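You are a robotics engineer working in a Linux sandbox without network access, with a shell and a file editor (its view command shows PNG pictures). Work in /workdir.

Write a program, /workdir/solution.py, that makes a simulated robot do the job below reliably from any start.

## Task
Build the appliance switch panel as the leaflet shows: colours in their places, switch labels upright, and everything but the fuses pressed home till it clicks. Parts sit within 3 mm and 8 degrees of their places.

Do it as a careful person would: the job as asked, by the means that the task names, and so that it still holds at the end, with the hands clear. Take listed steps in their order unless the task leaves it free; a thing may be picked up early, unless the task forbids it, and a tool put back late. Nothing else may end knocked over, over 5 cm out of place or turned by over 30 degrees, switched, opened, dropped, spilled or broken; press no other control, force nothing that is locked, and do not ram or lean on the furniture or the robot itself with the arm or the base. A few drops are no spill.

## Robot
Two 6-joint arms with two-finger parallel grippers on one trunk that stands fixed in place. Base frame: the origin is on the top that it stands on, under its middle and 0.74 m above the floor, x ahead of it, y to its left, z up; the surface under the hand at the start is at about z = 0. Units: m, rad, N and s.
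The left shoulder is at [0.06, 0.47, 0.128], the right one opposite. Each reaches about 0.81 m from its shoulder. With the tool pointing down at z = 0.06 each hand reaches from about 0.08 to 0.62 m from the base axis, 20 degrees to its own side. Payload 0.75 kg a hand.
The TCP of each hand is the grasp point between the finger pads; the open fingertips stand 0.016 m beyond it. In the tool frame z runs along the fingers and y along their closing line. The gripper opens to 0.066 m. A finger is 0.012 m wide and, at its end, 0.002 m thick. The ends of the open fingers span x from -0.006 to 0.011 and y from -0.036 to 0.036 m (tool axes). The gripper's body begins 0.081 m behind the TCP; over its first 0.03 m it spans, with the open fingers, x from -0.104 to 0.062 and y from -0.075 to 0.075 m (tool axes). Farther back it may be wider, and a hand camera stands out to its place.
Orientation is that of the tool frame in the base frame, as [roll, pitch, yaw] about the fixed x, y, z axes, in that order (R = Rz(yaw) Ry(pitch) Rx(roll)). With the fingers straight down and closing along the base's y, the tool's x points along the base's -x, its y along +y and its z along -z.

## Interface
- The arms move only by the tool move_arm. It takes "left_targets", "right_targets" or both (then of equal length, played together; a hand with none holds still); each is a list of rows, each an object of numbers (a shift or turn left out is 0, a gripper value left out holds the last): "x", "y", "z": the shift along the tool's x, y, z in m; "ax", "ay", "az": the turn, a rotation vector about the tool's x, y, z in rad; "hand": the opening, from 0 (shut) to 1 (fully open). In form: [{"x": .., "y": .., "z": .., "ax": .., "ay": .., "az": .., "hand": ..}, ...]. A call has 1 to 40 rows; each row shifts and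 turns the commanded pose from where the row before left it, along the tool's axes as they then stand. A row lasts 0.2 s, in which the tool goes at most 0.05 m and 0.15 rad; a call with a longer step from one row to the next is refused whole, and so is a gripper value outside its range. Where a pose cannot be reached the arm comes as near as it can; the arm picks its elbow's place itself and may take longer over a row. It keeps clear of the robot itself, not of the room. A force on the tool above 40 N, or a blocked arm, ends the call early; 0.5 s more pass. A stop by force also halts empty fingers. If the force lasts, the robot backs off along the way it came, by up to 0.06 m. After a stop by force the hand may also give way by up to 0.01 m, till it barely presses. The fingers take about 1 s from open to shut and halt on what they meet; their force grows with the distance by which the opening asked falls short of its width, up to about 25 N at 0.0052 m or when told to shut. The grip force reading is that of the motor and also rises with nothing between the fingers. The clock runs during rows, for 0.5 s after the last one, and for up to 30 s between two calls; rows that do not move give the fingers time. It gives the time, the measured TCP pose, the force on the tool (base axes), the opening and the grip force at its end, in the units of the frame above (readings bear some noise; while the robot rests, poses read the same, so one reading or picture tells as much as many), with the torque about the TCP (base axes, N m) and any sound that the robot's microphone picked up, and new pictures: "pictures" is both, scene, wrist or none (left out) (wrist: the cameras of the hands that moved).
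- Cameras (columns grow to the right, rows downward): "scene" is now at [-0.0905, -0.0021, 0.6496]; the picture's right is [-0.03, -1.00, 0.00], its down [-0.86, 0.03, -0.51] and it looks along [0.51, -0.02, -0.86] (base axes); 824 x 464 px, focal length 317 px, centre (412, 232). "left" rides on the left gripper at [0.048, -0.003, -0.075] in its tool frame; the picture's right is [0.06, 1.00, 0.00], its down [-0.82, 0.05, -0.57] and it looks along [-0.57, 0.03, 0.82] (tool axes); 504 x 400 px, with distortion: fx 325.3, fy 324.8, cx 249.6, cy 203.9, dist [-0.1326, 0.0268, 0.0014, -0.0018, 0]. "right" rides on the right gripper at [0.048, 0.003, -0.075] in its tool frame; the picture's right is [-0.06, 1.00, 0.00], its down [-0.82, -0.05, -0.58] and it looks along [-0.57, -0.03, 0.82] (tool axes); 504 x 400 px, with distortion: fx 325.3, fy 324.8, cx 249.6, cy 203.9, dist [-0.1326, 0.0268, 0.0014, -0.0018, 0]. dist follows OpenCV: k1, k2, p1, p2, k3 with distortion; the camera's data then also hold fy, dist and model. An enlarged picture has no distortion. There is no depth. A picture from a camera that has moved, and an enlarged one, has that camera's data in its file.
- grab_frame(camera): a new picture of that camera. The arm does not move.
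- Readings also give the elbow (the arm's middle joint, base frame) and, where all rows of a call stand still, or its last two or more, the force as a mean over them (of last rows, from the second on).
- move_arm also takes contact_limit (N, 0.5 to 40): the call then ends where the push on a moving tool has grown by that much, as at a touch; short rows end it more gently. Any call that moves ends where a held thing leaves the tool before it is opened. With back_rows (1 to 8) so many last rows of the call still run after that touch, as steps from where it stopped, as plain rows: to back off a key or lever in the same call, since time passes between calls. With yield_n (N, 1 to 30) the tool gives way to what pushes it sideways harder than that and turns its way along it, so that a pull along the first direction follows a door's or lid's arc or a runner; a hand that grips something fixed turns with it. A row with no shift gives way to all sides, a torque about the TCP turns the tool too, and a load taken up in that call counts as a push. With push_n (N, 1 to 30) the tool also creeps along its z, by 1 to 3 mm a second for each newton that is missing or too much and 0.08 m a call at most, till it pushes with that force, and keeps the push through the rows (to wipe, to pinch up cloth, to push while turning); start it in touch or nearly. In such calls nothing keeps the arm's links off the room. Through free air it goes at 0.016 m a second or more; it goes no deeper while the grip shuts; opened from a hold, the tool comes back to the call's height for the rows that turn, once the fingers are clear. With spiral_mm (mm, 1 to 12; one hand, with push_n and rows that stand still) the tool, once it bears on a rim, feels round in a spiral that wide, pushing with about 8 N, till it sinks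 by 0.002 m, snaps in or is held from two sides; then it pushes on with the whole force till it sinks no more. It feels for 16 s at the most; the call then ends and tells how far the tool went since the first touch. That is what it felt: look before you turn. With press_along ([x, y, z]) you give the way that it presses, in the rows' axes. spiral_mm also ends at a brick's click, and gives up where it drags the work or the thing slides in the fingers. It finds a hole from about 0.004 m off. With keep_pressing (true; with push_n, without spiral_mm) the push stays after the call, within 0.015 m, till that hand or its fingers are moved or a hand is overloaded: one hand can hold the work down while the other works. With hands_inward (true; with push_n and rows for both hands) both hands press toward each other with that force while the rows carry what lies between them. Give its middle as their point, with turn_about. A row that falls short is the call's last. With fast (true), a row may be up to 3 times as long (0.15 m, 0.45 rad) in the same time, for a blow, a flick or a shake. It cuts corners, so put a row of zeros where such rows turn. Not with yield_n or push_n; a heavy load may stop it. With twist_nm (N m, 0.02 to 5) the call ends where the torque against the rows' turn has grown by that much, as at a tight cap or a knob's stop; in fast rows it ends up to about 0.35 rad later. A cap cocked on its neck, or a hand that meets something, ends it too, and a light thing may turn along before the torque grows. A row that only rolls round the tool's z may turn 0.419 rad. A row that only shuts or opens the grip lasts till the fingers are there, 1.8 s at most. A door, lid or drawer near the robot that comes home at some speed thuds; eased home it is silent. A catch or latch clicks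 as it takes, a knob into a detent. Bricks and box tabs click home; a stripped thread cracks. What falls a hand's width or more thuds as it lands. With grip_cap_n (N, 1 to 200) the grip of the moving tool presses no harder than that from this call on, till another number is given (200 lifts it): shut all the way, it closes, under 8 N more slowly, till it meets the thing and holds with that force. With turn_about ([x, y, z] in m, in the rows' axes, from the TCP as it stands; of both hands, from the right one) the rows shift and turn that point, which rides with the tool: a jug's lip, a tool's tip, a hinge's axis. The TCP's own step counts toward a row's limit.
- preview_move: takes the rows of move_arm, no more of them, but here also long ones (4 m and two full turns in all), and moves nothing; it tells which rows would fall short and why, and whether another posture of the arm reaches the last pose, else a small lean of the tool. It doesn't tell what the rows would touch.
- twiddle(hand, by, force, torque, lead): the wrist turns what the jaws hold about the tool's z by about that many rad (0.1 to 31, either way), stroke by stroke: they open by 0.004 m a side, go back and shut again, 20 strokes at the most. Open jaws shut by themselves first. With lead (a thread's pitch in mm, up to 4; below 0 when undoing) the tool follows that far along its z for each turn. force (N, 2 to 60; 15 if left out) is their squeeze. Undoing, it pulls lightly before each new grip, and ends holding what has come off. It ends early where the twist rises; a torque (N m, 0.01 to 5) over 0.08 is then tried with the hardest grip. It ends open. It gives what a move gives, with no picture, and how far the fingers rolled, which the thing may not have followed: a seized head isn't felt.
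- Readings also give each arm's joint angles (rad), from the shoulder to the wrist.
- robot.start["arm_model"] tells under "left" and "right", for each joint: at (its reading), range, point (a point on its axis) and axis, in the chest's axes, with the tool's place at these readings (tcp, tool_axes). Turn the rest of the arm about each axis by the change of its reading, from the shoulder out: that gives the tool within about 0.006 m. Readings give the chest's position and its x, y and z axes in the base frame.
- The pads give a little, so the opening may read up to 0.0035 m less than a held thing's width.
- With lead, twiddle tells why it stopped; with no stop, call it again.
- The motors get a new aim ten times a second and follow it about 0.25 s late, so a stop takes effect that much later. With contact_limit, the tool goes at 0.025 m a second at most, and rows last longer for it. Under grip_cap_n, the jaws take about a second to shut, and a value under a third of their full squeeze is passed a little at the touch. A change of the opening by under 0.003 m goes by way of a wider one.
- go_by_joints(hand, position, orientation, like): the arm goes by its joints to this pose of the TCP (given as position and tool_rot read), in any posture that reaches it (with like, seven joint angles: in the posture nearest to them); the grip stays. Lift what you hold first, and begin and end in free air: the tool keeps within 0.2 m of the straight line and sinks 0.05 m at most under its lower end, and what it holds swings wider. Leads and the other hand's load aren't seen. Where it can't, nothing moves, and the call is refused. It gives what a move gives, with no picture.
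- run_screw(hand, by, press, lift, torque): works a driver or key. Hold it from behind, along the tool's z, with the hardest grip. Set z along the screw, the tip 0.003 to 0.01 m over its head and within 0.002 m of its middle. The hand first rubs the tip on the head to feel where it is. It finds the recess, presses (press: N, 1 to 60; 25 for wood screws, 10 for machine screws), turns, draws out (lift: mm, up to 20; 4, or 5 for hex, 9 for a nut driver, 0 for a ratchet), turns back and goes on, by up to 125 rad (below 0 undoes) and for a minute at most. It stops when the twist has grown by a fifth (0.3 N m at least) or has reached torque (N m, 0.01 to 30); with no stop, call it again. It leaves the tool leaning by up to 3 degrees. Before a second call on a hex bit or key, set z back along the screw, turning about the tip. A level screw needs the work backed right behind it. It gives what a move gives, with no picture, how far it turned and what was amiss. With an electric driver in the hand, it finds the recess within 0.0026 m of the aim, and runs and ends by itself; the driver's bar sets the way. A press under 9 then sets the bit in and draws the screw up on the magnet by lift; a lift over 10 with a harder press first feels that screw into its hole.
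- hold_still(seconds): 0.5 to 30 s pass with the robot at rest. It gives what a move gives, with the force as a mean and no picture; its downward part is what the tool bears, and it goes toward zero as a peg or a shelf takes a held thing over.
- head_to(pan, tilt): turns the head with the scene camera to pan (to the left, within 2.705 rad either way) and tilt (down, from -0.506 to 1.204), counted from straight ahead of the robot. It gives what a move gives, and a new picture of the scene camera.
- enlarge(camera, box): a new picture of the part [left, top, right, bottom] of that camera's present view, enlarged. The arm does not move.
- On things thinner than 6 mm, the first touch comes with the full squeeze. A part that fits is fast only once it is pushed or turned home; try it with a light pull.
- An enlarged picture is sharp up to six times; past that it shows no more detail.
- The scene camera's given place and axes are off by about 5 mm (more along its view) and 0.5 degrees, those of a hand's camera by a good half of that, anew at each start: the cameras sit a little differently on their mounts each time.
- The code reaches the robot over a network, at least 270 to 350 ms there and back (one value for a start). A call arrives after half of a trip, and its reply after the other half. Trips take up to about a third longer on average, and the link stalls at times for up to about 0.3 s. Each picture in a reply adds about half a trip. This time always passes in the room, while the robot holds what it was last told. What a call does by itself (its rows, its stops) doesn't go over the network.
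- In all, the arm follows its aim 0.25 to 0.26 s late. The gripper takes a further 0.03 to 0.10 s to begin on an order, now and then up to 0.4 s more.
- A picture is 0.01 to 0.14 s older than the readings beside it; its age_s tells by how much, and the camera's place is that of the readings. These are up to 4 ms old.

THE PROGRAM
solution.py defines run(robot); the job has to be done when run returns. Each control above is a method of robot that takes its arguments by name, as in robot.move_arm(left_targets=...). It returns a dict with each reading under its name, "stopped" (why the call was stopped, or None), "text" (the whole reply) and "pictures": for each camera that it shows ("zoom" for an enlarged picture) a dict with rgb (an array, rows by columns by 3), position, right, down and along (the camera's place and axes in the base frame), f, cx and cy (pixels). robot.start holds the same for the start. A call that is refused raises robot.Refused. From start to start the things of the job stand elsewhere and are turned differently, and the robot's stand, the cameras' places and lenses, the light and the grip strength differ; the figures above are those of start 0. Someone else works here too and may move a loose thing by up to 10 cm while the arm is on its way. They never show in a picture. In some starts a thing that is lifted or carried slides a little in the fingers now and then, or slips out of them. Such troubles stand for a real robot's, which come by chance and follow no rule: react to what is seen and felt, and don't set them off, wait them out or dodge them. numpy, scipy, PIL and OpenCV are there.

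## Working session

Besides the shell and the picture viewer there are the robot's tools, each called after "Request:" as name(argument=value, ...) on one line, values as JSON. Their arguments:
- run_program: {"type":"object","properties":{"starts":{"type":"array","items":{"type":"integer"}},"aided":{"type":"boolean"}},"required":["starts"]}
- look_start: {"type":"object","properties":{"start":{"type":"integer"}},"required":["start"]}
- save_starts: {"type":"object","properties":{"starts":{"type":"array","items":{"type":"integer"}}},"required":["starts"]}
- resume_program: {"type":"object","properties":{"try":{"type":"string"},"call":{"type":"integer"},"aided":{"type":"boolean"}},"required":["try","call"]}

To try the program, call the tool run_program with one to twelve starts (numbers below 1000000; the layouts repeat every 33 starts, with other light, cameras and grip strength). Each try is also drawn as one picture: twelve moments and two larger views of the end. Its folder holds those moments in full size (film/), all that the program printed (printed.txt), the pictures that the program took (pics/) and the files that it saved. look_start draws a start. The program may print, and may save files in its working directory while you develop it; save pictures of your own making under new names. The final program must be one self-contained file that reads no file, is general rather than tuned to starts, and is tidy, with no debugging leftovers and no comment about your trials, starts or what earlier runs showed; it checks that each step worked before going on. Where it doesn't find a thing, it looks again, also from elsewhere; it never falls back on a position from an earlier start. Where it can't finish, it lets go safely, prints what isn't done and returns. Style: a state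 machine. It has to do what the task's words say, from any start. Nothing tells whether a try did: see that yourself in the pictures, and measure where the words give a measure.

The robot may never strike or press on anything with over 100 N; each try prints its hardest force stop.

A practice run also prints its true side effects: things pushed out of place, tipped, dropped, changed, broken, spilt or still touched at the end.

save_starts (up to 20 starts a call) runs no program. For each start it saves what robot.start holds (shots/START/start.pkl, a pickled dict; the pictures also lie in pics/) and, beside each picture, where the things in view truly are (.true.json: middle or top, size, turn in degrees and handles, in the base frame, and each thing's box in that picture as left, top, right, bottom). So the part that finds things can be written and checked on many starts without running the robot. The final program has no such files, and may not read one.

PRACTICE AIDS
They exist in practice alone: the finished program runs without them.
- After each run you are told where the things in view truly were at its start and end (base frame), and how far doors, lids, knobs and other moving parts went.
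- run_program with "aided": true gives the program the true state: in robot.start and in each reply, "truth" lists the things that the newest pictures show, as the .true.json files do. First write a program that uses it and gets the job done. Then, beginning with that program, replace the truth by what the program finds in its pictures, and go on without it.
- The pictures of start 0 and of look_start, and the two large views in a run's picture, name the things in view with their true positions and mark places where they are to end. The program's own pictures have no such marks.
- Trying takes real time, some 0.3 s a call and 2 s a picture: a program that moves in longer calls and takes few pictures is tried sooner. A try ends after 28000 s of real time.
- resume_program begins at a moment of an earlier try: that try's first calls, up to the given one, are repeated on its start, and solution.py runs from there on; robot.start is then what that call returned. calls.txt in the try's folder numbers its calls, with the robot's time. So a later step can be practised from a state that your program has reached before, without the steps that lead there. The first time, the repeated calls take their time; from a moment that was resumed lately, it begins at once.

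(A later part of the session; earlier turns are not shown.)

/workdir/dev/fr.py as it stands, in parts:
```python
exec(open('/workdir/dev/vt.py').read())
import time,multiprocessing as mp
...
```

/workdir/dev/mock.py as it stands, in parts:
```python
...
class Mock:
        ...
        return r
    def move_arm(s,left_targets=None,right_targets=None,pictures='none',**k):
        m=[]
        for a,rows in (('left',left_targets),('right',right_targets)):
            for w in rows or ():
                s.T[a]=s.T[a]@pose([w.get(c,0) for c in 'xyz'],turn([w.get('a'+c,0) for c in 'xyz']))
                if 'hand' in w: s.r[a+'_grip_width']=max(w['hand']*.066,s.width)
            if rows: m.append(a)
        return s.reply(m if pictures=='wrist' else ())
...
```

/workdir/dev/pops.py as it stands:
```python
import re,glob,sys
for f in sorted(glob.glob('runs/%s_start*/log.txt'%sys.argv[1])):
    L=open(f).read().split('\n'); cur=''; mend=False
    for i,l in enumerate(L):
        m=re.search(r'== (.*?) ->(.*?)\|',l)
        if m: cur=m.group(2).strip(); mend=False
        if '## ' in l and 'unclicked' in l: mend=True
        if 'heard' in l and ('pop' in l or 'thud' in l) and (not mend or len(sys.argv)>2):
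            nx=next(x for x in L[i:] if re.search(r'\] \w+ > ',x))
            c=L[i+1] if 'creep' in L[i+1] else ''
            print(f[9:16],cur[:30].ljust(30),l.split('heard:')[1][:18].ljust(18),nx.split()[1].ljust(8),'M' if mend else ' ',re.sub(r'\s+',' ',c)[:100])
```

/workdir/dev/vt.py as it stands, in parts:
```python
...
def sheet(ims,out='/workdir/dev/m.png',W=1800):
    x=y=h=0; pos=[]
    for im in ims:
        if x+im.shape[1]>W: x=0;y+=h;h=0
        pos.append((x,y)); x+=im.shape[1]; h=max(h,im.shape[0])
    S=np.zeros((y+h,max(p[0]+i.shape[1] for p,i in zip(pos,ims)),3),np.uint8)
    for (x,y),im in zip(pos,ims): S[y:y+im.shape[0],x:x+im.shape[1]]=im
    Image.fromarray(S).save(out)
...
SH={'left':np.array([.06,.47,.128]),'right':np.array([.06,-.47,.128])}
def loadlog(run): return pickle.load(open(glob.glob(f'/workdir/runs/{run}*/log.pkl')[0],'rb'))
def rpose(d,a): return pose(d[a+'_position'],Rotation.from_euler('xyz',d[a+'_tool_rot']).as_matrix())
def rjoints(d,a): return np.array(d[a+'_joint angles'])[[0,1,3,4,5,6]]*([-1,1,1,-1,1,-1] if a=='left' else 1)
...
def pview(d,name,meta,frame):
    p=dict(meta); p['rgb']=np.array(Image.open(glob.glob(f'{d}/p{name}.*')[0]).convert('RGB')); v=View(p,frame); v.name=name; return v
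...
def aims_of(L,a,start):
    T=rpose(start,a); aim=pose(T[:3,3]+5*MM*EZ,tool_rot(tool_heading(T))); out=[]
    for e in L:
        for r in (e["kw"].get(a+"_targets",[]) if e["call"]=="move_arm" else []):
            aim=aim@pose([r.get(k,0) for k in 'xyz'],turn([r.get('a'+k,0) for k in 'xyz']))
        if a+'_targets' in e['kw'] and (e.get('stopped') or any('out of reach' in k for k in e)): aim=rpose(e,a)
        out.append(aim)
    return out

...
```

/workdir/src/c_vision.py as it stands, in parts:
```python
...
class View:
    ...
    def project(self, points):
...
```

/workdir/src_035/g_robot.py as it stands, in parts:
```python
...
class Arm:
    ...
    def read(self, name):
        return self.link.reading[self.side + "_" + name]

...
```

```bash
cd /workdir; cp -r src src_037
grep -E "## push|audit > (hover|loosen)|loosen >|heard: .*pop|doubts" runs/035_start118/log.txt | cut -c1-130 | awk '/pop|P1|P2|audit|loosen|owed [2-9]/{f=1} f' | head -60; python3 dev/pops.py 035 2>&1 | tail -30 | cut -c1-200
```

```text
[720]    !! heard: snap, pop, pop
[720]   ## push cap 45 r tilt 1 elb 1.01 owed 1 steps 12 S1P2 push 7.8
[725] audit > loosen ## black cap for place 1 unclicked 1 jarred {(37, 45)} 
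[735]    !! heard: pop
[744]    !! heard: pop
[747] loosen > hover  
[765]   ## push cap 45 r tilt 0 elb 1.02 owed 3 steps 12 S3P0 push 10.2
[767]    !! heard: pop
[770] audit > loosen ## blue barrel for place 2 unclicked 1 jarred {(37, 45)} 
[777]    !! heard: pop
[778]    !! heard: snap, pop
[782] loosen > hover  
[799]   ## push barrel 15 r tilt 1 elb 1.23 owed 2 steps 11 S0P0 push 9.0
[805] audit > loosen ## green barrel for place 3 unclicked 2 jarred {(37, 45)} 
[819]    !! heard: pop
[823] loosen > hover  
[838]   ## push barrel -15 r tilt 1 elb 1.35 owed 2 steps 9 S0P0 push 9.0
[844] audit > loosen ## black cap for place 1 unclicked 2 jarred {(37, 45)} 
[858]    !! heard: pop, snap, snap
[860]    !! heard: pop, pop
[861]    !! heard: pop
[866] loosen > hover  
[885]    !! heard: snap, pop
[885]   ## push cap 45 r tilt 0 elb 1.01 owed 3 steps 13 S2P1 push 8.6
[890] audit > hover ## white fuse cover unclicked 2 jarred {(37, 45)} 
[902]   ## push fuse cover 0.0 r tilt 5 elb 1.38 owed 2 steps 8 S1P0 push 7.5
[907] audit > loosen ## blue barrel for place 2 unclicked 1 jarred {(37, 45)} 
[914]    !! heard: pop, pop
[919] loosen > hover  
[936]   ## push barrel 15 r tilt 1 elb 1.22 owed 2 steps 11 S0P0 push 9.0
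[942] audit > loosen ## green barrel for place 3 unclicked 2 jarred {(37, 45)} 
[953]    !! heard: pop
[957] loosen > hover  
[972]   ## push barrel -15 r tilt 1 elb 1.35 owed 3 steps 9 S2P0 push 9.0
[978] audit > loosen ## black cap for place 1 unclicked 1 jarred {(37, 45)} 
[986]    !! heard: pop
[987]    !! heard: pop
[992]    !! heard: pop, snap
[999] loosen > hover  
[1027]    !! heard: pop
[1027]   ## push cap 45 r tilt 1 elb 1.02 owed 2 steps 22 S1P1 push 15.0
[1032] audit > hover ## white fuse cover unclicked 1 jarred {(37, 45)} 
[1045]   ## push fuse cover 0.0 r tilt 4 elb 1.39 owed 1 steps 9 S0P0 push 9.0
[1050] audit > hover ## blue barrel for place 2 unclicked 1 jarred {(37, 45)} 
[1067]   ## push barrel 15 r tilt 0 elb 1.23 owed 1 steps 11 S0P0 push 9.0
[1073] audit > loosen ## yellow barrel for place 4 unclicked 1 jarred {(37, 45)} 
[1080]    !! heard: pop
[1085] loosen > hover  
[1103]   ## push barrel -45 r tilt 2 elb 1.46 owed 2 steps 12 S0P0 push 9.0
[1109] audit > loosen ## blue barrel for place 2 unclicked 2 jarred {(37, 45)} 
[1116]    !! heard: pop
[1127] loosen > hover  
[1142]   ## push barrel 15 r tilt 2 elb 1.21 owed 2 steps 9 S0P0 push 9.0
[1148] audit > loosen ## green barrel for place 3 unclicked 2 jarred {(37, 45)} 
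[1155]    !! heard: pop
[1166] loosen > hover  
[1182]   ## push barrel -15 r tilt 1 elb 1.35 owed 2 steps 10 S0P0 push 9.0
[1188] audit > loosen ## black cap for place 1 unclicked 2 jarred {(37, 45)} 
[1210] loosen > hover  
[1239]   ## push cap 45 r tilt 1 elb 1.01 owed 2 steps 23 S1P0 push 16.6
start10 black cap for place 4           pop               press      
start10 black cap for place 2           snap, pop         press      
start11 black cap for place 2           pop               press      
start11 black cap for place 4           snap, pop         press      
start11 black cap for place 4           pop               press      
start11 black cap for place 1           snap, pop, pop    press      
start11 black cap for place 2           pop               press      
start11 black cap for place 3           pop               press      
start73 black cap for place 1           snap, pop         press      
start73 black cap for place 3           pop               press      
start81 black cap for place 1           pop               press      
start84 black cap for place 2           snap, pop         press      
start84 black cap for place 3           snap, pop         press      
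```

Request:
run_program(starts=[165,168,169,170,171,173,175,176,178,181,183,184])

```text
start 165: the program ran to its end; ended at 1117 s after 352 calls; force stops 0; side effects: none; picture: runs/037_start165/film.png
truly, at the start (base frame, m): brown fuse middle [0.559, -0.363, 0.019], turned 42.0 degrees; black fuse middle [0.279, -0.433, 0.019], turned -34.0 degrees; brown fuse middle [0.329, -0.119, 0.019], turned 108.0 degrees; red fuse middle [0.541, -0.427, 0.019], turned 38.0 degrees; fuse yoke middle [0.365, 0.235, 0.018], turned -90.0 degrees; fuse cover middle [0.312, -0.305, 0.007], turned 103.0 degrees; switch yoke middle [0.285, 0.235, 0.018], turned -90.0 degrees; switch cover middle [0.549, -0.24, 0.007], turned 76.0 degrees; orange oven switch middle [0.239, 0.101, 0.02], turned 0.0 degrees; orange fuse barrel middle [0.302, 0.408, 0.021], turned -27.0 degrees; fuse cap middle [0.21, -0.103, 0.01], turned 5.0 degrees; blue fridge switch middle [0.575, 0.217, 0.02], turned 7.0 degrees; blue fuse barrel middle [0.658, 0.311, 0.021], turned -176.0 degrees; fuse cap middle [0.211, -0.407, 0.01], turned -100.0 degrees; green washer switch middle [0.369, 0.443, 0.02], turned -157.0 degrees; green fuse barrel middle [0.082, 0.123, 0.021], turned -157.0 degrees
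truly, at the end (base frame, m): brown fuse middle [0.559, -0.363, 0.019], turned 42.0 degrees; black fuse middle [0.279, -0.433, 0.019], turned -34.0 degrees; brown fuse middle [0.329, -0.119, 0.019], turned 108.0 degrees; red fuse middle [0.541, -0.427, 0.019], turned 38.0 degrees; fuse yoke middle [0.377, 0.0, 0.056], turned -90.0 degrees; fuse cover middle [0.312, -0.305, 0.007], turned 103.0 degrees; switch yoke middle [0.303, 0.0, 0.056], turned -90.0 degrees; switch cover middle [0.549, -0.24, 0.007], turned 76.0 degrees; orange oven switch middle [0.303, 0.045, 0.058], turned -90.0 degrees; orange fuse barrel middle [0.302, 0.408, 0.021], turned -27.0 degrees; fuse cap middle [0.21, -0.103, 0.01], turned 5.0 degrees; blue fridge switch middle [0.303, 0.015, 0.058], turned -90.0 degrees; blue fuse barrel middle [0.658, 0.311, 0.021], turned -176.0 degrees; fuse cap middle [0.211, -0.407, 0.01], turned -100.0 degrees; green washer switch middle [0.348, -0.014, 0.071], turned -17.0 degrees; green fuse barrel middle [0.082, 0.123, 0.021], turned -157.0 degrees
Not done: the green switch for place 3.
Not done: the orange barrel for place 1.
Not done: the blue barrel for place 2.
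Not done: the green barrel for place 3.
Not done: the yellow barrel for place 4.
Not done: the white switch cover.
Not done: the white fuse cover.
Not done: the brown fuse for place 1.
Not done: the black fuse for place 2.
Not done: the brown fuse for place 3.
Not done: the red fuse for place 4.
Not done: the black cap for place 1.
Not done: the black cap for place 4.
Not done: the black cap for place 2.
Not done: the black cap for place 3.

start 168: the program ran to its end; ended at 2096 s after 973 calls; force stops 0; side effects: none; picture: runs/037_start168/film.png
truly, at the start (base frame, m): brown fuse middle [0.315, -0.263, 0.019], turned 172.0 degrees; black fuse middle [0.436, -0.08, 0.019], turned 139.0 degrees; brown fuse middle [0.548, -0.301, 0.019], turned 80.0 degrees; red fuse middle [0.501, -0.273, 0.019], turned 134.0 degrees; fuse yoke middle [0.362, 0.122, 0.018], turned -91.0 degrees; fuse cover middle [0.367, -0.333, 0.007], turned 92.0 degrees; switch yoke middle [0.295, 0.148, 0.018], turned -90.0 degrees; switch cover middle [0.221, -0.38, 0.007], turned -8.0 degrees; orange oven switch middle [0.469, 0.4, 0.02], turned -84.0 degrees; orange fuse barrel middle [0.118, 0.248, 0.021], turned -101.0 degrees; fuse cap middle [0.514, -0.465, 0.01], turned -20.0 degrees; blue fridge switch middle [0.467, 0.041, 0.02], turned -83.0 degrees; blue fuse barrel middle [0.494, 0.22, 0.021], turned 145.0 degrees; fuse cap middle [0.362, -0.533, 0.01], turned 39.0 degrees; green washer switch middle [0.533, -0.049, 0.02], turned 49.0 degrees; green fuse barrel middle [0.205, 0.013, 0.021], turned -137.0 degrees
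truly, at the end (base frame, m): fuse cover middle [0.377, -0.1, 0.059], turned 90.0 degrees; switch cover middle [0.303, -0.1, 0.059], turned 90.0 degrees; orange oven switch middle [0.303, -0.055, 0.058], turned -90.0 degrees; fuse cap middle [0.377, -0.055, 0.084], turned 42.0 degrees; blue fridge switch middle [0.303, -0.085, 0.058], turned -90.0 degrees; fuse cap middle [0.377, -0.145, 0.084], turned 96.0 degrees; green washer switch middle [0.303, -0.115, 0.058], turned -90.0 degrees; fuse cap middle [0.377, -0.115, 0.084], turned 143.0 degrees; yellow hood switch middle [0.303, -0.145, 0.058], turned -90.0 degrees; yellow fuse barrel middle [0.377, -0.145, 0.059], turned 114.0 degrees; fuse cap middle [0.377, -0.085, 0.084], turned -76.0 degrees
The panel is built.

start 169: the program ran to its end; ended at 1957 s after 882 calls; force stops 0; side effects: none; picture: runs/037_start169/film.png
truly, at the start (base frame, m): brown fuse middle [0.437, -0.179, 0.019], turned -142.0 degrees; black fuse middle [0.397, -0.23, 0.019], turned -107.0 degrees; brown fuse middle [0.266, -0.412, 0.019], turned -100.0 degrees; red fuse middle [0.402, -0.342, 0.019], turned -50.0 degrees; fuse yoke middle [0.247, 0.184, 0.018], turned -91.0 degrees; fuse cover middle [0.491, -0.437, 0.007], turned 72.0 degrees; switch yoke middle [0.185, 0.185, 0.018], turned -90.0 degrees; switch cover middle [0.076, -0.275, 0.007], turned 140.0 degrees; orange oven switch middle [0.342, -0.085, 0.02], turned 3.0 degrees; orange fuse barrel middle [0.388, 0.215, 0.021], turned -96.0 degrees; fuse cap middle [0.209, -0.302, 0.01], turned 65.0 degrees; blue fridge switch middle [0.366, 0.309, 0.02], turned -76.0 degrees; blue fuse barrel middle [0.241, 0.413, 0.021], turned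 14.0 degrees; fuse cap middle [0.387, -0.186, 0.01], turned -116.0 degrees; green washer switch middle [0.408, 0.028, 0.02], turned -56.0 degrees; green fuse barrel middle [0.241, 0.334, 0.021], turned -44.0 degrees
truly, at the end (base frame, m): brown fuse middle [0.277, -0.005, 0.072], turned -108.0 degrees; black fuse middle [0.277, -0.035, 0.072], turned -79.0 degrees; brown fuse middle [0.277, -0.065, 0.072], turned -59.0 degrees; red fuse middle [0.277, -0.095, 0.072], turned -3.0 degrees; fuse yoke middle [0.277, -0.05, 0.056], turned -90.0 degrees; fuse cover middle [0.277, -0.05, 0.059], turned 90.0 degrees; switch yoke middle [0.203, -0.05, 0.056], turned -90.0 degrees; switch cover middle [0.203, -0.05, 0.059], turned 90.0 degrees; orange oven switch middle [0.203, -0.005, 0.058], turned -90.0 degrees; orange fuse barrel middle [0.277, -0.005, 0.059], turned -106.0 degrees; fuse cap middle [0.277, -0.065, 0.084], turned 90.0 degrees; blue fridge switch middle [0.203, -0.035, 0.058], turned -90.0 degrees; blue fuse barrel middle [0.277, -0.035, 0.059], turned 32.0 degrees; fuse cap middle [0.277, -0.095, 0.084], turned -105.0 degrees; green washer switch middle [0.203, -0.065, 0.058], turned -90.0 degrees; green fuse barrel middle [0.277, -0.065, 0.059], turned -28.0 degrees
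The panel is built.

start 170: the program ran to its end; ended at 2287 s after 1024 calls; force stops 0; side effects: none; picture: runs/037_start170/film.png
truly, at the start (base frame, m): brown fuse middle [0.185, -0.274, 0.019], turned 118.0 degrees; black fuse middle [0.147, -0.257, 0.019], turned -62.0 degrees; brown fuse middle [0.159, -0.366, 0.019], turned 130.0 degrees; red fuse middle [0.538, -0.171, 0.019], turned 78.0 degrees; fuse yoke middle [0.365, 0.135, 0.018], turned -90.0 degrees; fuse cover middle [0.192, -0.567, 0.007], turned 94.0 degrees; switch yoke middle [0.285, 0.135, 0.018], turned -90.0 degrees; switch cover middle [0.334, -0.28, 0.007], turned -34.0 degrees; orange oven switch middle [0.189, 0.266, 0.02], turned 16.0 degrees; orange fuse barrel middle [0.193, 0.054, 0.021], turned 27.0 degrees; fuse cap middle [0.074, -0.248, 0.01], turned -132.0 degrees; blue fridge switch middle [0.469, 0.029, 0.02], turned -57.0 degrees; blue fuse barrel middle [0.516, 0.109, 0.021], turned 68.0 degrees; fuse cap middle [0.29, -0.413, 0.01], turned 61.0 degrees; green washer switch middle [0.654, 0.266, 0.02], turned -51.0 degrees; green fuse barrel middle [0.123, 0.181, 0.021], turned 85.0 degrees
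truly, at the end (base frame, m): fuse cover middle [0.377, -0.1, 0.059], turned -90.0 degrees; switch cover middle [0.303, -0.1, 0.059], turned 90.0 degrees; orange oven switch middle [0.303, -0.055, 0.058], turned -90.0 degrees; orange fuse barrel middle [0.377, -0.055, 0.059], turned 12.0 degrees; fuse cap middle [0.377, -0.115, 0.084], turned -150.0 degrees; blue fridge switch middle [0.303, -0.085, 0.058], turned -90.0 degrees; blue fuse barrel middle [0.377, -0.085, 0.059], turned 48.0 degrees; fuse cap middle [0.377, -0.085, 0.084], turned 119.0 degrees; green washer switch middle [0.303, -0.115, 0.058], turned -90.0 degrees; green fuse barrel middle [0.377, -0.115, 0.059], turned -45.0 degrees; fuse cap middle [0.377, -0.055, 0.084], turned 103.0 degrees; yellow hood switch middle [0.303, -0.145, 0.058], turned -90.0 degrees; yellow fuse barrel middle [0.377, -0.145, 0.059], turned 45.0 degrees; fuse cap middle [0.377, -0.145, 0.084], turned -164.0 degrees
The panel is built.

start 171: the program ran to its end; ended at 2100 s after 938 calls; force stops 0; side effects: none; picture: runs/037_start171/film.png
truly, at the start (base frame, m): brown fuse middle [0.425, -0.256, 0.019], turned -175.0 degrees; black fuse middle [0.351, -0.256, 0.019], turned 74.0 degrees; brown fuse middle [0.214, -0.585, 0.019], turned -163.0 degrees; red fuse middle [0.311, -0.512, 0.019], turned -63.0 degrees; fuse yoke middle [0.315, 0.135, 0.018], turned -90.0 degrees; fuse cover middle [0.283, -0.39, 0.007], turned 83.0 degrees; switch yoke middle [0.235, 0.135, 0.018], turned -90.0 degrees; switch cover middle [0.14, -0.3, 0.007], turned 112.0 degrees; orange oven switch middle [0.498, -0.225, 0.02], turned 110.0 degrees; orange fuse barrel middle [0.424, -0.11, 0.021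], turned -49.0 degrees; fuse cap middle [0.272, -0.504, 0.01], turned -96.0 degrees; blue fridge switch middle [0.109, -0.117, 0.02], turned 147.0 degrees; blue fuse barrel middle [0.26, 0.254, 0.021], turned -101.0 degrees; fuse cap middle [0.554, -0.516, 0.01], turned 40.0 degrees; green washer switch middle [0.372, 0.296, 0.02], turned 151.0 degrees; green fuse barrel middle [0.432, 0.281, 0.021], turned -93.0 degrees
truly, at the end (base frame, m): brown fuse middle [0.327, -0.055, 0.072], turned -149.0 degrees; black fuse middle [0.327, -0.085, 0.072], turned 109.0 degrees; red fuse middle [0.327, -0.145, 0.072], turned -6.0 degrees; fuse yoke middle [0.327, -0.1, 0.056], turned -90.0 degrees; fuse cover middle [0.327, -0.1, 0.059], turned 90.0 degrees; switch yoke middle [0.253, -0.1, 0.056], turned -90.0 degrees; switch cover middle [0.253, -0.1, 0.059], turned 90.0 degrees; orange oven switch middle [0.253, -0.055, 0.058], turned -90.0 degrees; fuse cap middle [0.327, -0.085, 0.084], turned 0.0 degrees; blue fridge switch middle [0.253, -0.085, 0.058], turned -90.0 degrees; blue fuse barrel middle [0.327, -0.085, 0.059], turned -111.0 degrees; fuse cap middle [0.327, -0.055, 0.084], turned 104.0 degrees; green washer switch middle [0.253, -0.115, 0.058], turned -90.0 degrees; green fuse barrel middle [0.327, -0.115, 0.059], turned -149.0 degrees; fuse cap middle [0.327, -0.115, 0.084], turned -159.0 degrees; yellow hood switch middle [0.253, -0.145, 0.058], turned -90.0 degrees
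The panel is built.

start 173: the program ran to its end; ended at 2701 s after 1274 calls; force stops 0; side effects: none; picture: runs/037_start173/film.png
truly, at the start (base frame, m): brown fuse middle [0.336, -0.218, 0.019], turned 147.0 degrees; black fuse middle [0.286, 0.026, 0.019], turned 40.0 degrees; brown fuse middle [0.546, -0.186, 0.019], turned -21.0 degrees; red fuse middle [0.438, -0.147, 0.019], turned -69.0 degrees; fuse yoke middle [0.365, 0.135, 0.018], turned -90.0 degrees; fuse cover middle [0.439, -0.563, 0.007], turned 8.0 degrees; switch yoke middle [0.285, 0.135, 0.018], turned -90.0 degrees; switch cover middle [0.328, -0.347, 0.007], turned 74.0 degrees; orange oven switch middle [0.432, 0.071, 0.02], turned -162.0 degrees; orange fuse barrel middle [0.278, 0.308, 0.021], turned -55.0 degrees; fuse cap middle [0.269, -0.554, 0.01], turned 83.0 degrees; blue fridge switch middle [0.461, 0.22, 0.02], turned 147.0 degrees; blue fuse barrel middle [0.214, 0.121, 0.021], turned -140.0 degrees; fuse cap middle [0.086, -0.216, 0.01], turned -42.0 degrees; green washer switch middle [0.452, 0.131, 0.02], turned 159.0 degrees; green fuse barrel middle [0.451, 0.399, 0.021], turned 113.0 degrees
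truly, at the end (base frame, m): fuse cover middle [0.377, -0.1, 0.059], turned 90.0 degrees; switch cover middle [0.303, -0.1, 0.059], turned 90.0 degrees; orange oven switch middle [0.303, -0.055, 0.058], turned -90.0 degrees; orange fuse barrel middle [0.377, -0.055, 0.059], turned -81.0 degrees; fuse cap middle [0.377, -0.085, 0.084], turned -180.0 degrees; blue fridge switch middle [0.303, -0.085, 0.058], turned -90.0 degrees; blue fuse barrel middle [0.377, -0.085, 0.059], turned -165.0 degrees; fuse cap middle [0.377, -0.145, 0.084], turned -89.0 degrees; green washer switch middle [0.303, -0.115, 0.058], turned -90.0 degrees; green fuse barrel middle [0.377, -0.115, 0.059], turned 78.0 degrees; fuse cap middle [0.377, -0.115, 0.084], turned 14.0 degrees; yellow hood switch middle [0.303, -0.145, 0.058], turned -90.0 degrees; yellow fuse barrel middle [0.377, -0.145, 0.059], turned 101.0 degrees; fuse cap middle [0.377, -0.055, 0.084], turned -137.0 degrees
The panel is built.

start 175: the program ran to its end; ended at 2126 s after 932 calls; force stops 0; side effects: none; picture: runs/037_start175/film.png
truly, at the start (base frame, m): brown fuse middle [0.144, -0.06, 0.019], turned 72.0 degrees; black fuse middle [0.266, -0.485, 0.019], turned 150.0 degrees; brown fuse middle [0.115, -0.185, 0.019], turned 124.0 degrees; red fuse middle [0.266, -0.405, 0.019], turned -136.0 degrees; fuse yoke middle [0.315, 0.085, 0.018], turned -90.0 degrees; fuse cover middle [0.327, -0.554, 0.007], turned -88.0 degrees; switch yoke middle [0.235, 0.085, 0.018], turned -90.0 degrees; switch cover middle [0.053, -0.321, 0.007], turned 136.0 degrees; orange oven switch middle [0.307, 0.262, 0.02], turned -79.0 degrees; orange fuse barrel middle [0.483, 0.044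, 0.021], turned -177.0 degrees; fuse cap middle [0.408, -0.225, 0.01], turned -155.0 degrees; blue fridge switch middle [0.137, 0.258, 0.02], turned -16.0 degrees; blue fuse barrel middle [0.436, -0.037, 0.021], turned 169.0 degrees; fuse cap middle [0.445, -0.558, 0.01], turned -153.0 degrees; green washer switch middle [0.268, 0.321, 0.02], turned -148.0 degrees; green fuse barrel middle [0.51, 0.253, 0.021], turned -8.0 degrees
truly, at the end (base frame, m): fuse cover middle [0.327, -0.15, 0.059], turned 90.0 degrees; switch cover middle [0.253, -0.15, 0.059], turned 90.0 degrees; orange oven switch middle [0.253, -0.105, 0.058], turned -89.0 degrees; fuse cap middle [0.327, -0.165, 0.084], turned 147.0 degrees; blue fridge switch middle [0.253, -0.135, 0.058], turned -90.0 degrees; fuse cap middle [0.327, -0.105, 0.084], turned -72.0 degrees; green washer switch middle [0.253, -0.165, 0.058], turned -90.0 degrees; fuse cap middle [0.327, -0.195, 0.084], turned -95.0 degrees; yellow hood switch middle [0.253, -0.195, 0.058], turned -90.0 degrees; yellow fuse barrel middle [0.327, -0.195, 0.059], turned -108.0 degrees; fuse cap middle [0.327, -0.135, 0.084], turned -160.0 degrees
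The panel is built.

start 176: the program ran to its end; ended at 2368 s after 1095 calls; force stops 0; side effects: none; picture: runs/037_start176/film.png
truly, at the start (base frame, m): brown fuse middle [0.226, -0.248, 0.019], turned 155.0 degrees; black fuse middle [0.306, -0.506, 0.019], turned -111.0 degrees; brown fuse middle [0.227, -0.305, 0.019], turned 166.0 degrees; red fuse middle [0.36, -0.203, 0.019], turned 88.0 degrees; fuse yoke middle [0.265, 0.135, 0.018], turned -90.0 degrees; fuse cover middle [0.476, -0.34, 0.007], turned 88.0 degrees; switch yoke middle [0.185, 0.135, 0.018], turned -90.0 degrees; switch cover middle [0.038, -0.182, 0.007], turned 21.0 degrees; orange oven switch middle [0.314, 0.343, 0.02], turned -56.0 degrees; orange fuse barrel middle [0.343, 0.144, 0.021], turned 57.0 degrees; fuse cap middle [0.203, -0.6, 0.01], turned -6.0 degrees; blue fridge switch middle [0.354, -0.063, 0.02], turned -176.0 degrees; blue fuse barrel middle [0.458, 0.309, 0.021], turned 84.0 degrees; fuse cap middle [0.177, -0.291, 0.01], turned -54.0 degrees; green washer switch middle [0.346, 0.035, 0.02], turned -125.0 degrees; green fuse barrel middle [0.153, 0.297, 0.021], turned 2.0 degrees
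truly, at the end (base frame, m): black fuse middle [0.277, -0.085, 0.072], turned -47.0 degrees; brown fuse middle [0.277, -0.055, 0.072], turned 177.0 degrees; red fuse middle [0.277, -0.145, 0.072], turned 91.0 degrees; fuse yoke middle [0.277, -0.1, 0.056], turned -90.0 degrees; fuse cover middle [0.277, -0.1, 0.059], turned 90.0 degrees; switch yoke middle [0.203, -0.1, 0.056], turned -90.0 degrees; switch cover middle [0.203, -0.1, 0.059], turned 90.0 degrees; orange oven switch middle [0.203, -0.055, 0.058], turned -90.0 degrees; fuse cap middle [0.277, -0.085, 0.086], turned 118.0 degrees; blue fridge switch middle [0.203, -0.085, 0.058], turned -90.0 degrees; blue fuse barrel middle [0.277, -0.085, 0.059], turned 27.0 degrees; fuse cap middle [0.277, -0.145, 0.084], turned -53.0 degrees; green washer switch middle [0.203, -0.115, 0.058], turned -90.0 degrees; green fuse barrel middle [0.277, -0.115, 0.059], turned 77.0 degrees; fuse cap middle [0.277, -0.115, 0.084], turned 114.0 degrees; yellow hood switch middle [0.203, -0.145, 0.058], turned -90.0 degrees
The panel is built.

start 178: the program ran to its end; ended at 1903 s after 869 calls; force stops 0; side effects: none; picture: runs/037_start178/film.png
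truly, at the start (base frame, m): brown fuse middle [0.343, -0.003, 0.019], turned 62.0 degrees; black fuse middle [0.405, -0.332, 0.019], turned -44.0 degrees; brown fuse middle [0.235, -0.128, 0.019], turned -96.0 degrees; red fuse middle [0.4, -0.161, 0.019], turned 157.0 degrees; fuse yoke middle [0.265, 0.235, 0.018], turned -90.0 degrees; fuse cover middle [0.329, -0.491, 0.007], turned 30.0 degrees; switch yoke middle [0.185, 0.235, 0.018], turned -90.0 degrees; switch cover middle [0.129, -0.316, 0.007], turned -8.0 degrees; orange oven switch middle [0.088, 0.048, 0.02], turned 112.0 degrees; orange fuse barrel middle [0.39, 0.205, 0.021], turned -128.0 degrees; fuse cap middle [0.138, -0.105, 0.01], turned 59.0 degrees; blue fridge switch middle [0.414, -0.06, 0.02], turned -73.0 degrees; blue fuse barrel middle [0.384, 0.364, 0.021], turned -16.0 degrees; fuse cap middle [0.07, -0.129, 0.01], turned 49.0 degrees; green washer switch middle [0.253, 0.347, 0.02], turned 122.0 degrees; green fuse barrel middle [0.217, 0.48, 0.021], turned 162.0 degrees
truly, at the end (base frame, m): brown fuse middle [0.277, -0.015, 0.072], turned -91.0 degrees; fuse cover middle [0.277, 0.0, 0.059], turned 90.0 degrees; switch cover middle [0.203, 0.0, 0.059], turned -90.0 degrees; orange oven switch middle [0.203, 0.045, 0.058], turned -91.0 degrees; orange fuse barrel middle [0.277, 0.045, 0.059], turned -143.0 degrees; fuse cap middle [0.277, -0.015, 0.084], turned 100.0 degrees; blue fridge switch middle [0.203, 0.015, 0.058], turned -90.0 degrees; blue fuse barrel middle [0.277, 0.015, 0.059], turned -56.0 degrees; fuse cap middle [0.277, 0.045, 0.084], turned 80.0 degrees; green washer switch middle [0.203, -0.015, 0.058], turned -90.0 degrees; green fuse barrel middle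 [0.277, -0.015, 0.059], turned -146.0 degrees; fuse cap middle [0.277, -0.045, 0.084], turned 178.0 degrees; yellow hood switch middle [0.203, -0.045, 0.058], turned -90.0 degrees; yellow fuse barrel middle [0.277, -0.045, 0.059], turned 178.0 degrees; fuse cap middle [0.277, 0.015, 0.084], turned 27.0 degrees; cable clip box middle [0.63, -0.56, 0.025], turned -98.0 degrees
The panel is built.

start 181: the program ran to its end; ended at 2069 s after 943 calls; force stops 0; side effects: none; picture: runs/037_start181/film.png
truly, at the start (base frame, m): brown fuse middle [0.388, -0.404, 0.019], turned -95.0 degrees; black fuse middle [0.44, -0.177, 0.019], turned -66.0 degrees; brown fuse middle [0.489, -0.187, 0.019], turned -69.0 degrees; red fuse middle [0.549, -0.195, 0.019], turned 117.0 degrees; fuse yoke middle [0.365, 0.135, 0.018], turned -90.0 degrees; fuse cover middle [0.34, -0.57, 0.007], turned -25.0 degrees; switch yoke middle [0.285, 0.135, 0.018], turned -90.0 degrees; switch cover middle [0.176, -0.296, 0.007], turned 143.0 degrees; orange oven switch middle [0.197, 0.318, 0.02], turned 145.0 degrees; orange fuse barrel middle [0.522, 0.159, 0.021], turned 157.0 degrees; fuse cap middle [0.331, -0.468, 0.01], turned 24.0 degrees; blue fridge switch middle [0.451, -0.106, 0.02], turned 35.0 degrees; blue fuse barrel middle [0.279, 0.4, 0.021], turned -172.0 degrees; fuse cap middle [0.305, -0.239, 0.01], turned 45.0 degrees; green washer switch middle [0.452, -0.049, 0.02], turned -131.0 degrees; green fuse barrel middle [0.587, 0.186, 0.021], turned -18.0 degrees
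truly, at the end (base frame, m): fuse cover middle [0.377, -0.1, 0.059], turned 90.0 degrees; switch cover middle [0.303, -0.1, 0.059], turned 90.0 degrees; orange oven switch middle [0.303, -0.055, 0.058], turned -90.0 degrees; fuse cap middle [0.377, -0.145, 0.086], turned 66.0 degrees; blue fridge switch middle [0.303, -0.085, 0.058], turned -90.0 degrees; blue fuse barrel middle [0.377, -0.085, 0.059], turned -139.0 degrees; fuse cap middle [0.377, -0.115, 0.084], turned 51.0 degrees; green washer switch middle [0.303, -0.115, 0.058], turned -90.0 degrees; green fuse barrel middle [0.377, -0.115, 0.059], turned -55.0 degrees; fuse cap middle [0.377, -0.055, 0.084], turned -88.0 degrees; yellow hood switch middle [0.303, -0.145, 0.058], turned -90.0 degrees; yellow fuse barrel middle [0.377, -0.145, 0.059], turned -153.0 degrees; fuse cap middle [0.377, -0.085, 0.086], turned 121.0 degrees
The panel is built.

start 183: the program ran to its end; ended at 2152 s after 988 calls; force stops 0; side effects: none; picture: runs/037_start183/film.png
truly, at the start (base frame, m): brown fuse middle [0.448, -0.455, 0.019], turned 29.0 degrees; black fuse middle [0.387, -0.135, 0.019], turned -156.0 degrees; brown fuse middle [0.242, -0.03, 0.019], turned 135.0 degrees; red fuse middle [0.521, -0.036, 0.019], turned 83.0 degrees; fuse yoke middle [0.365, 0.235, 0.018], turned -90.0 degrees; fuse cover middle [0.214, -0.391, 0.007], turned 21.0 degrees; switch yoke middle [0.285, 0.235, 0.018], turned -90.0 degrees; switch cover middle [0.104, -0.209, 0.007], turned 55.0 degrees; orange oven switch middle [0.568, 0.406, 0.02], turned -10.0 degrees; orange fuse barrel middle [0.473, 0.308, 0.021], turned -93.0 degrees; fuse cap middle [0.512, -0.108, 0.01], turned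 -169.0 degrees; blue fridge switch middle [0.231, 0.437, 0.02], turned -170.0 degrees; blue fuse barrel middle [0.317, 0.452, 0.021], turned -60.0 degrees; fuse cap middle [0.39, -0.272, 0.01], turned 127.0 degrees; green washer switch middle [0.482, 0.245, 0.02], turned -115.0 degrees; green fuse barrel middle [0.524, 0.319, 0.021], turned 175.0 degrees
truly, at the end (base frame, m): brown fuse middle [0.377, -0.015, 0.072], turned 76.0 degrees; fuse cover middle [0.377, 0.0, 0.059], turned -90.0 degrees; switch cover middle [0.303, 0.0, 0.059], turned 90.0 degrees; orange oven switch middle [0.303, 0.045, 0.058], turned -90.0 degrees; orange fuse barrel middle [0.377, 0.045, 0.059], turned -138.0 degrees; fuse cap middle [0.377, 0.015, 0.084], turned -143.0 degrees; blue fridge switch middle [0.303, 0.015, 0.058], turned -90.0 degrees; blue fuse barrel middle [0.377, 0.015, 0.059], turned -139.0 degrees; fuse cap middle [0.377, 0.045, 0.084], turned 163.0 degrees; green washer switch middle [0.303, -0.015, 0.058], turned -90.0 degrees; green fuse barrel middle [0.377, -0.015, 0.059], turned 135.0 degrees; fuse cap middle [0.377, -0.015, 0.084], turned 19.0 degrees; yellow hood switch middle [0.303, -0.045, 0.058], turned -90.0 degrees; yellow fuse barrel middle [0.377, -0.045, 0.059], turned 164.0 degrees; fuse cap middle [0.377, -0.045, 0.084], turned -132.0 degrees
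The panel is built.

start 184: the program ran to its end; ended at 1942 s after 897 calls; force stops 0; side effects: none; picture: runs/037_start184/film.png
truly, at the start (base frame, m): brown fuse middle [0.381, -0.267, 0.019], turned 16.0 degrees; black fuse middle [0.306, -0.473, 0.019], turned 143.0 degrees; brown fuse middle [0.439, -0.176, 0.019], turned 25.0 degrees; red fuse middle [0.541, -0.162, 0.019], turned -105.0 degrees; fuse yoke middle [0.365, 0.135, 0.018], turned -90.0 degrees; fuse cover middle [0.547, -0.539, 0.007], turned -175.0 degrees; switch yoke middle [0.285, 0.135, 0.018], turned -90.0 degrees; switch cover middle [0.273, -0.305, 0.007], turned 143.0 degrees; orange oven switch middle [0.455, -0.047, 0.02], turned 51.0 degrees; orange fuse barrel middle [0.429, 0.287, 0.021], turned 90.0 degrees; fuse cap middle [0.575, -0.412, 0.01], turned -43.0 degrees; blue fridge switch middle [0.115, 0.129, 0.02], turned 112.0 degrees; blue fuse barrel middle [0.476, 0.362, 0.021], turned 74.0 degrees; fuse cap middle [0.188, -0.492, 0.01], turned -173.0 degrees; green washer switch middle [0.277, 0.303, 0.02], turned 161.0 degrees; green fuse barrel middle [0.556, -0.023, 0.021], turned -40.0 degrees
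truly, at the end (base frame, m): fuse cover middle [0.377, -0.1, 0.059], turned -90.0 degrees; switch cover middle [0.303, -0.1, 0.059], turned -90.0 degrees; orange oven switch middle [0.303, -0.055, 0.058], turned -90.0 degrees; fuse cap middle [0.377, -0.055, 0.084], turned 17.0 degrees; blue fridge switch middle [0.303, -0.085, 0.058], turned -90.0 degrees; fuse cap middle [0.377, -0.115, 0.084], turned -60.0 degrees; green washer switch middle [0.303, -0.115, 0.058], turned -90.0 degrees; fuse cap middle [0.377, -0.085, 0.084], turned -122.0 degrees; yellow hood switch middle [0.303, -0.145, 0.058], turned -90.0 degrees; yellow fuse barrel middle [0.377, -0.145, 0.059], turned -179.0 degrees; fuse cap middle [0.377, -0.145, 0.084], turned 62.0 degrees
The panel is built.
```

```bash
cd /workdir; awk '/== green switch/{f=1} f' runs/037_start165/log.txt | grep -v "  fit " | cut -c1-175 | head -50; for d in runs/037*; do echo "$(basename $d) $(grep -c 'held False' $d/log.txt) pops $(grep -c 'heard:.*pop' $d/log.txt) retries $(grep -cE '(grasp|approach|bring|align|inspect) > (withdraw|put_aside)' $d/log.txt) aside $(grep -c '> put_aside' $d/log.txt) exc $(grep -c EXC $d/log.txt) stops $(grep -c 'stopped in' $d/log.txt) thud $(grep -c thud $d/log.txt)"; done
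```

```text
[187] plan > approach == green switch -> green switch for place 3 | left tilt 10 yaw -157>-90 open 47 cost 0.5 at [372. 446.   0.] elb 2.07 1.17 
[191] approach > grasp  
[194]   learn 0.75 0.76 [ 0.2  0.1  0.4 -0.   0.5 -0.2] 545
[195] grasp > bring opening 30.9 held [ 0.2  0.1  0.3 -0.   0.7 -0.2] 
[196]    !! stopped in row 37 (left hand): the held thing left the tool; the commanded pose is now the measured one
[197]   held False  [0. 0. 0. 0. 0. 0.]
[197] bring > withdraw  
[199] withdraw > audit  
[199] audit > survey  
[207] survey > search 15 parts, missing [('switch', 'green')], clutter [[679.0, -546.0]] 
[210] search > plan 15 parts, missing [('switch', 'green')], clutter [[679.0, -546.0]] 
[210] plan > approach == yellow switch -> yellow switch for place 4 | left tilt 10 yaw -49>-90 open 47 cost 2.9 at [172. 354.   0.] elb 2.76 0.97 
[214] approach > grasp  
[217]   learn 0.77 0.77 [ 0.  -0.1 -0.2  0.2 -0.4 -0.2] 534
[218] grasp > bring opening 31.0 held [ 0.3 -0.1 -0.3  0.2  0.  -0.2] 
[220]   rel 0.89 | 0.72 [ 0.3  0.3 47.2 -0.3 -0.2  0. ] F [ 4. -8.  1.]
[220] bring > align  
[221]   rel 0.89 | 0.67 [ 0.  -0.  33.2 -0.3 -0.  -0.1] F [ 2. -3.  3.]
[221] align > insert  
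[222]   creep [-0.  0. -4.]  > [ 0.3 -0.4 -3.4] rel [ 0.3 -0.5 29.8 -0.1] F [ 1. -1.  2.]
[223]   creep [-0.3  0.5 -4. ]  > [-0.6  0.6 -5.7] rel [-0.4  0.2 24.1  0. ] F [ 1. -2.  3.]
[224]   creep [ 0.4 -0.2 -4. ]  > [ 0.1 -0.6 -4. ] rel [-0.2 -0.5 20.1 -0.1] F [ 2. -4.  3.]
[225]   creep [ 0.2  0.5 -4. ]  > [ 0.1 -0.4 -2.6] rel [ 0.  -0.8 17.5 -0.2] F [ 2. -3.  2.]
[226]   creep [-0.  0. -4.]  > [-0.   0.  -2.6] rel [ 0.  -0.8 14.9 -0.2] F [ 2. -2.  2.]
[227]   creep [-0.   0.  -3.3]  > [-0.2  0.  -1.8] rel [-0.2 -0.8 13.1 -0.2] F [ 1. -2.  3.]
[228]   rel 0.90 | 0.56 [-0.2 -0.6 12.5 -0.1 -0.2 -0.2] F [ 1. -2.  2.]
[228] insert > release  
[229] release > press  
[237]    !! heard: snap
[237]   ramp -1.1,0.3,5.3/-7,-2 -1.0,0.3,5.8/-3,-0 -0.5,0.5,5.7/-2,0 -0.6,1.3,5.6/-2,1 -0.5,0.8,3.4/0,2 -0.9,0.8,0.7/-4,2 -1.3,1.0,0.0/2,5*snap
[237]   ## push switch -45 l tilt 9 elb 0.93 owed 1 steps 5 S1P0 push 3.0
[240] press > inspect  
[242] inspect > audit share 0.79 [ 0.  -0.5 -0.1 -0.4 -0.2  0.1] 
[242] audit > survey  
[249] survey > plan 14 parts, missing [('switch', 'green')], clutter [[679.0, -546.0]] 
[249] plan > search  
[300] search > plan 14 parts, missing [('switch', 'green')], clutter [[679.0, -546.0]] (7s)
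[300] plan > search  
[351] search > plan 14 parts, missing [('switch', 'green')], clutter [[679.0, -546.0]] (7s)
[351] plan > finish  
[352] finish > None  
037_start165 1 pops 0 retries 1 aside 0 exc 0 stops 1 thud 0
037_start168 0 pops 1 retries 1 aside 0 exc 0 stops 0 thud 0
037_start169 0 pops 1 retries 0 aside 0 exc 0 stops 0 thud 0
037_start170 3 pops 0 retries 4 aside 0 exc 0 stops 3 thud 0
037_start171 0 pops 0 retries 0 aside 1 exc 0 stops 0 thud 0
037_start173 0 pops 13 retries 0 aside 0 exc 0 stops 0 thud 0
037_start175 0 pops 0 retries 1 aside 0 exc 0 stops 0 thud 0
037_start176 0 pops 3 retries 1 aside 0 exc 0 stops 0 thud 0
037_start178 0 pops 0 retries 0 aside 0 exc 0 stops 0 thud 0
037_start181 0 pops 4 retries 2 aside 0 exc 0 stops 0 thud 0
037_start183 0 pops 5 retries 1 aside 0 exc 0 stops 0 thud 0
037_start184 0 pops 0 retries 1 aside 0 exc 0 stops 0 thud 0
```

View /workdir/runs/037_start165/film.png

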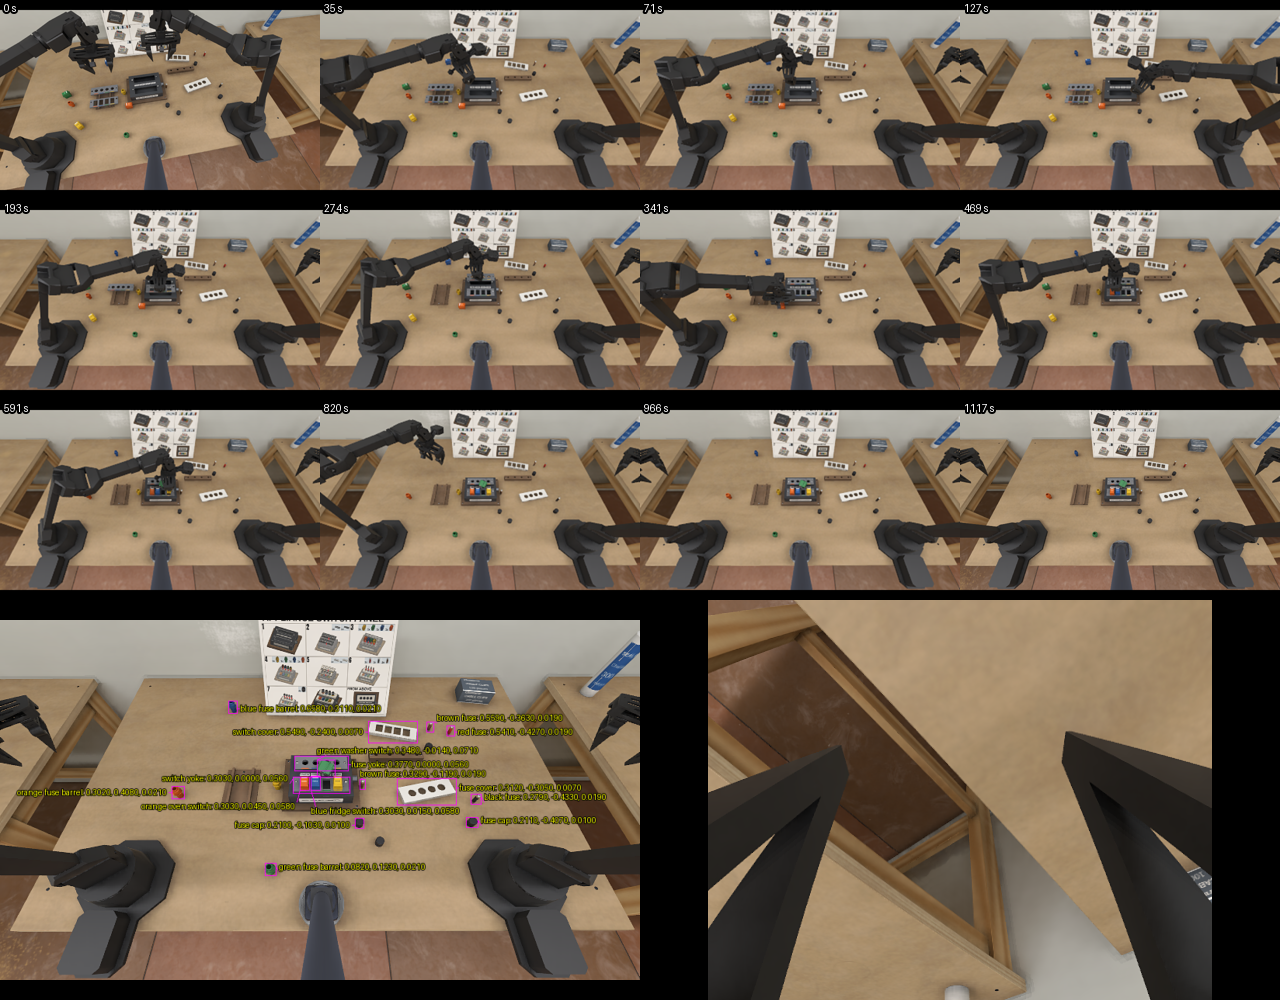

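```bash
cd /workdir; grep -E "left the tool|held False|grasp >|plan > approach" runs/037_start170/log.txt | grep -B2 -A3 "left the tool" | cut -c1-150 | head -30; python3 - <<'EOF'
exec(open('/workdir/dev/vt.py').read())
for d in sorted(glob.glob('/workdir/runs/03[1457]*')):
    try: L=pickle.load(open(d+'/log.pkl','rb'))
    except: continue
    for i,e in enumerate(L):
        if e.get('stopped') and 'left the tool' in str(e['stopped']):
            s='left' if 'left_targets' in e['kw'] else 'right'; P=[x for x in L[max(i-6,0):i] if 'time' in x]
            print(d[14:],e['n'],str(e['stopped'])[:30],'of',len(e['kw'][s+'_targets']),np.round(e[s+'_position'],3),'from',np.round(P[-1][s+'_position'],3),'dt %.1f'%(e['time']-P[-1]['time']))
E=pickle.load(open('/workdir/runs/037_start165/events.pkl','rb')); print([e['n'] for e in E])
ims=[]
for e in E[4:7]:
    v=pview('/workdir/runs/037_start165',*e['view']); c=v.project((.34,0,.052))[0].astype(int)
    ims.append(v.rgb[c[1]-230:c[1]+230,c[0]-290:c[0]+290])
d=np.abs(np.log(cv2.GaussianBlur(ims[0].astype(np.float32),(0,0),1.2)+6)-np.log(cv2.GaussianBlur(ims[1].astype(np.float32),(0,0),1.2)+6)).max(2)
print(np.percentile(d,[50,90,99]))
sheet(ims+[np.clip(d[...,None].repeat(3,2)*500,0,255).astype(np.uint8)],W=1200)
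EOF
```

```text
[437] plan > approach == green barrel -> bench [ 0.1 -0.1] | left tilt 34 yaw -95>60 open 36 cost 8.9 at [126. 191.   9.] elb 2.78 1.71 
[445] grasp > set_down opening 20.2 held [ 0.7 -0.1  0.9  0.1  0.6  0.2] 
[446]    !! stopped in row 9 (left hand): the held thing left the tool; the commanded pose is now the measured one
[447]   held False  [0. 0. 0. 0. 0. 0.]
[457] plan > approach == green barrel -> bench [ 0.1 -0.1] | left tilt -44 yaw 47>-105 open 36 cost 4.9 at [133. 218.   9.] elb 2.55 1.67 
[464] grasp > set_down opening 19.7 held [-0.1  0.8  0.6 -0.7  0.3  1. ] 
--
[564] plan > approach == white fuse cover -> white fuse cover | right tilt 30 yaw 94>89 open 66 cost 1.7 at [ 189. -568.    0.] elb 2.48 1.77 
[572] grasp > bring opening 51.7 held [ 0.4 -0.   0.7 -0.  -0.2  0.3] 
[573]    !! stopped in row 30 (right hand): the held thing left the tool; the commanded pose is now the measured one
[574]   held False  [0. 0. 0. 0. 0. 0.]
[584] plan > approach == white fuse cover -> white fuse cover | right tilt 30 yaw 94>89 open 66 cost 1.7 at [ 189. -568.    0.] elb 2.48 1.77 
[595] plan > approach == white fuse cover -> white fuse cover | right tilt 5 yaw -88>89 open 66 cost 0.2 at [ 361. -563.    0.] elb 2.22 1.42 
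[603] grasp > bring opening 51.2 held [-1.9 -0.1  0.7  0.  -0.8 -0.2] 
[604]    !! stopped in row 10 (right hand): the held thing left the tool; the commanded pose is now the measured one
[605]   held False  [0. 0. 0. 0. 0. 0.]
[615] plan > approach == white fuse cover -> white fuse cover | right tilt 5 yaw -93>89 open 66 cost 0.2 at [ 360. -559.    0.] elb 2.22 1.42 
[623] grasp > bring opening 51.8 held [ 0.2 -0.   0.1 -0.1 -0.4  0.3] 
031_start36 95 stopped in row 8 (left hand):  of 9 [ 0.377 -0.053  0.082] from [ 0.377 -0.052  0.081] dt 2.2
031_start38 311 stopped in row 6 (right hand): of 40 [ 0.17  -0.578  0.096] from [ 0.169 -0.576  0.04 ] dt 2.4
031_start48 766 stopped in row 4 (right hand): of 5 [ 0.337 -0.005  0.122] from [ 0.339 -0.007  0.115] dt 1.7
035_start108 326 stopped in row 4 (left hand):  of 5 [ 0.38  -0.036  0.08 ] from [ 0.379 -0.034  0.075] dt 1.5
035_start108 396 stopped in row 3 (left hand):  of 5 [ 0.378 -0.092  0.079] from [ 0.377 -0.091  0.075] dt 1.4
035_start113 408 stopped in row 4 (left hand):  of 5 [ 0.373 -0.046  0.089] from [ 0.373 -0.046  0.085] dt 1.6
035_start71 126 stopped in row 27 (left hand): of 37 [0.291 0.017 0.14 ] from [0.193 0.273 0.072] dt 6.2
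035_start84 491 stopped in row 6 (right hand): of 6 [ 0.221 -0.391  0.047] from [ 0.221 -0.392  0.021] dt 2.9
037_start165 196 stopped in row 37 (left hand): of 40 [0.338 0.027 0.156] from [0.369 0.442 0.07 ] dt 8.3
037_start170 446 stopped in row 9 (left hand):  of 40 [0.133 0.227 0.15 ] from [0.131 0.227 0.051] dt 2.6
037_start170 573 stopped in row 30 (right hand) of 40 [ 0.366 -0.562  0.144] from [ 0.185 -0.573  0.043] dt 6.8
037_start170 604 stopped in row 10 (right hand) of 40 [ 0.364 -0.561  0.152] from [ 0.364 -0.559  0.045] dt 2.8
[36, 74, 110, 147, 187, 207, 249]
[0.006 0.015 0.416]
```

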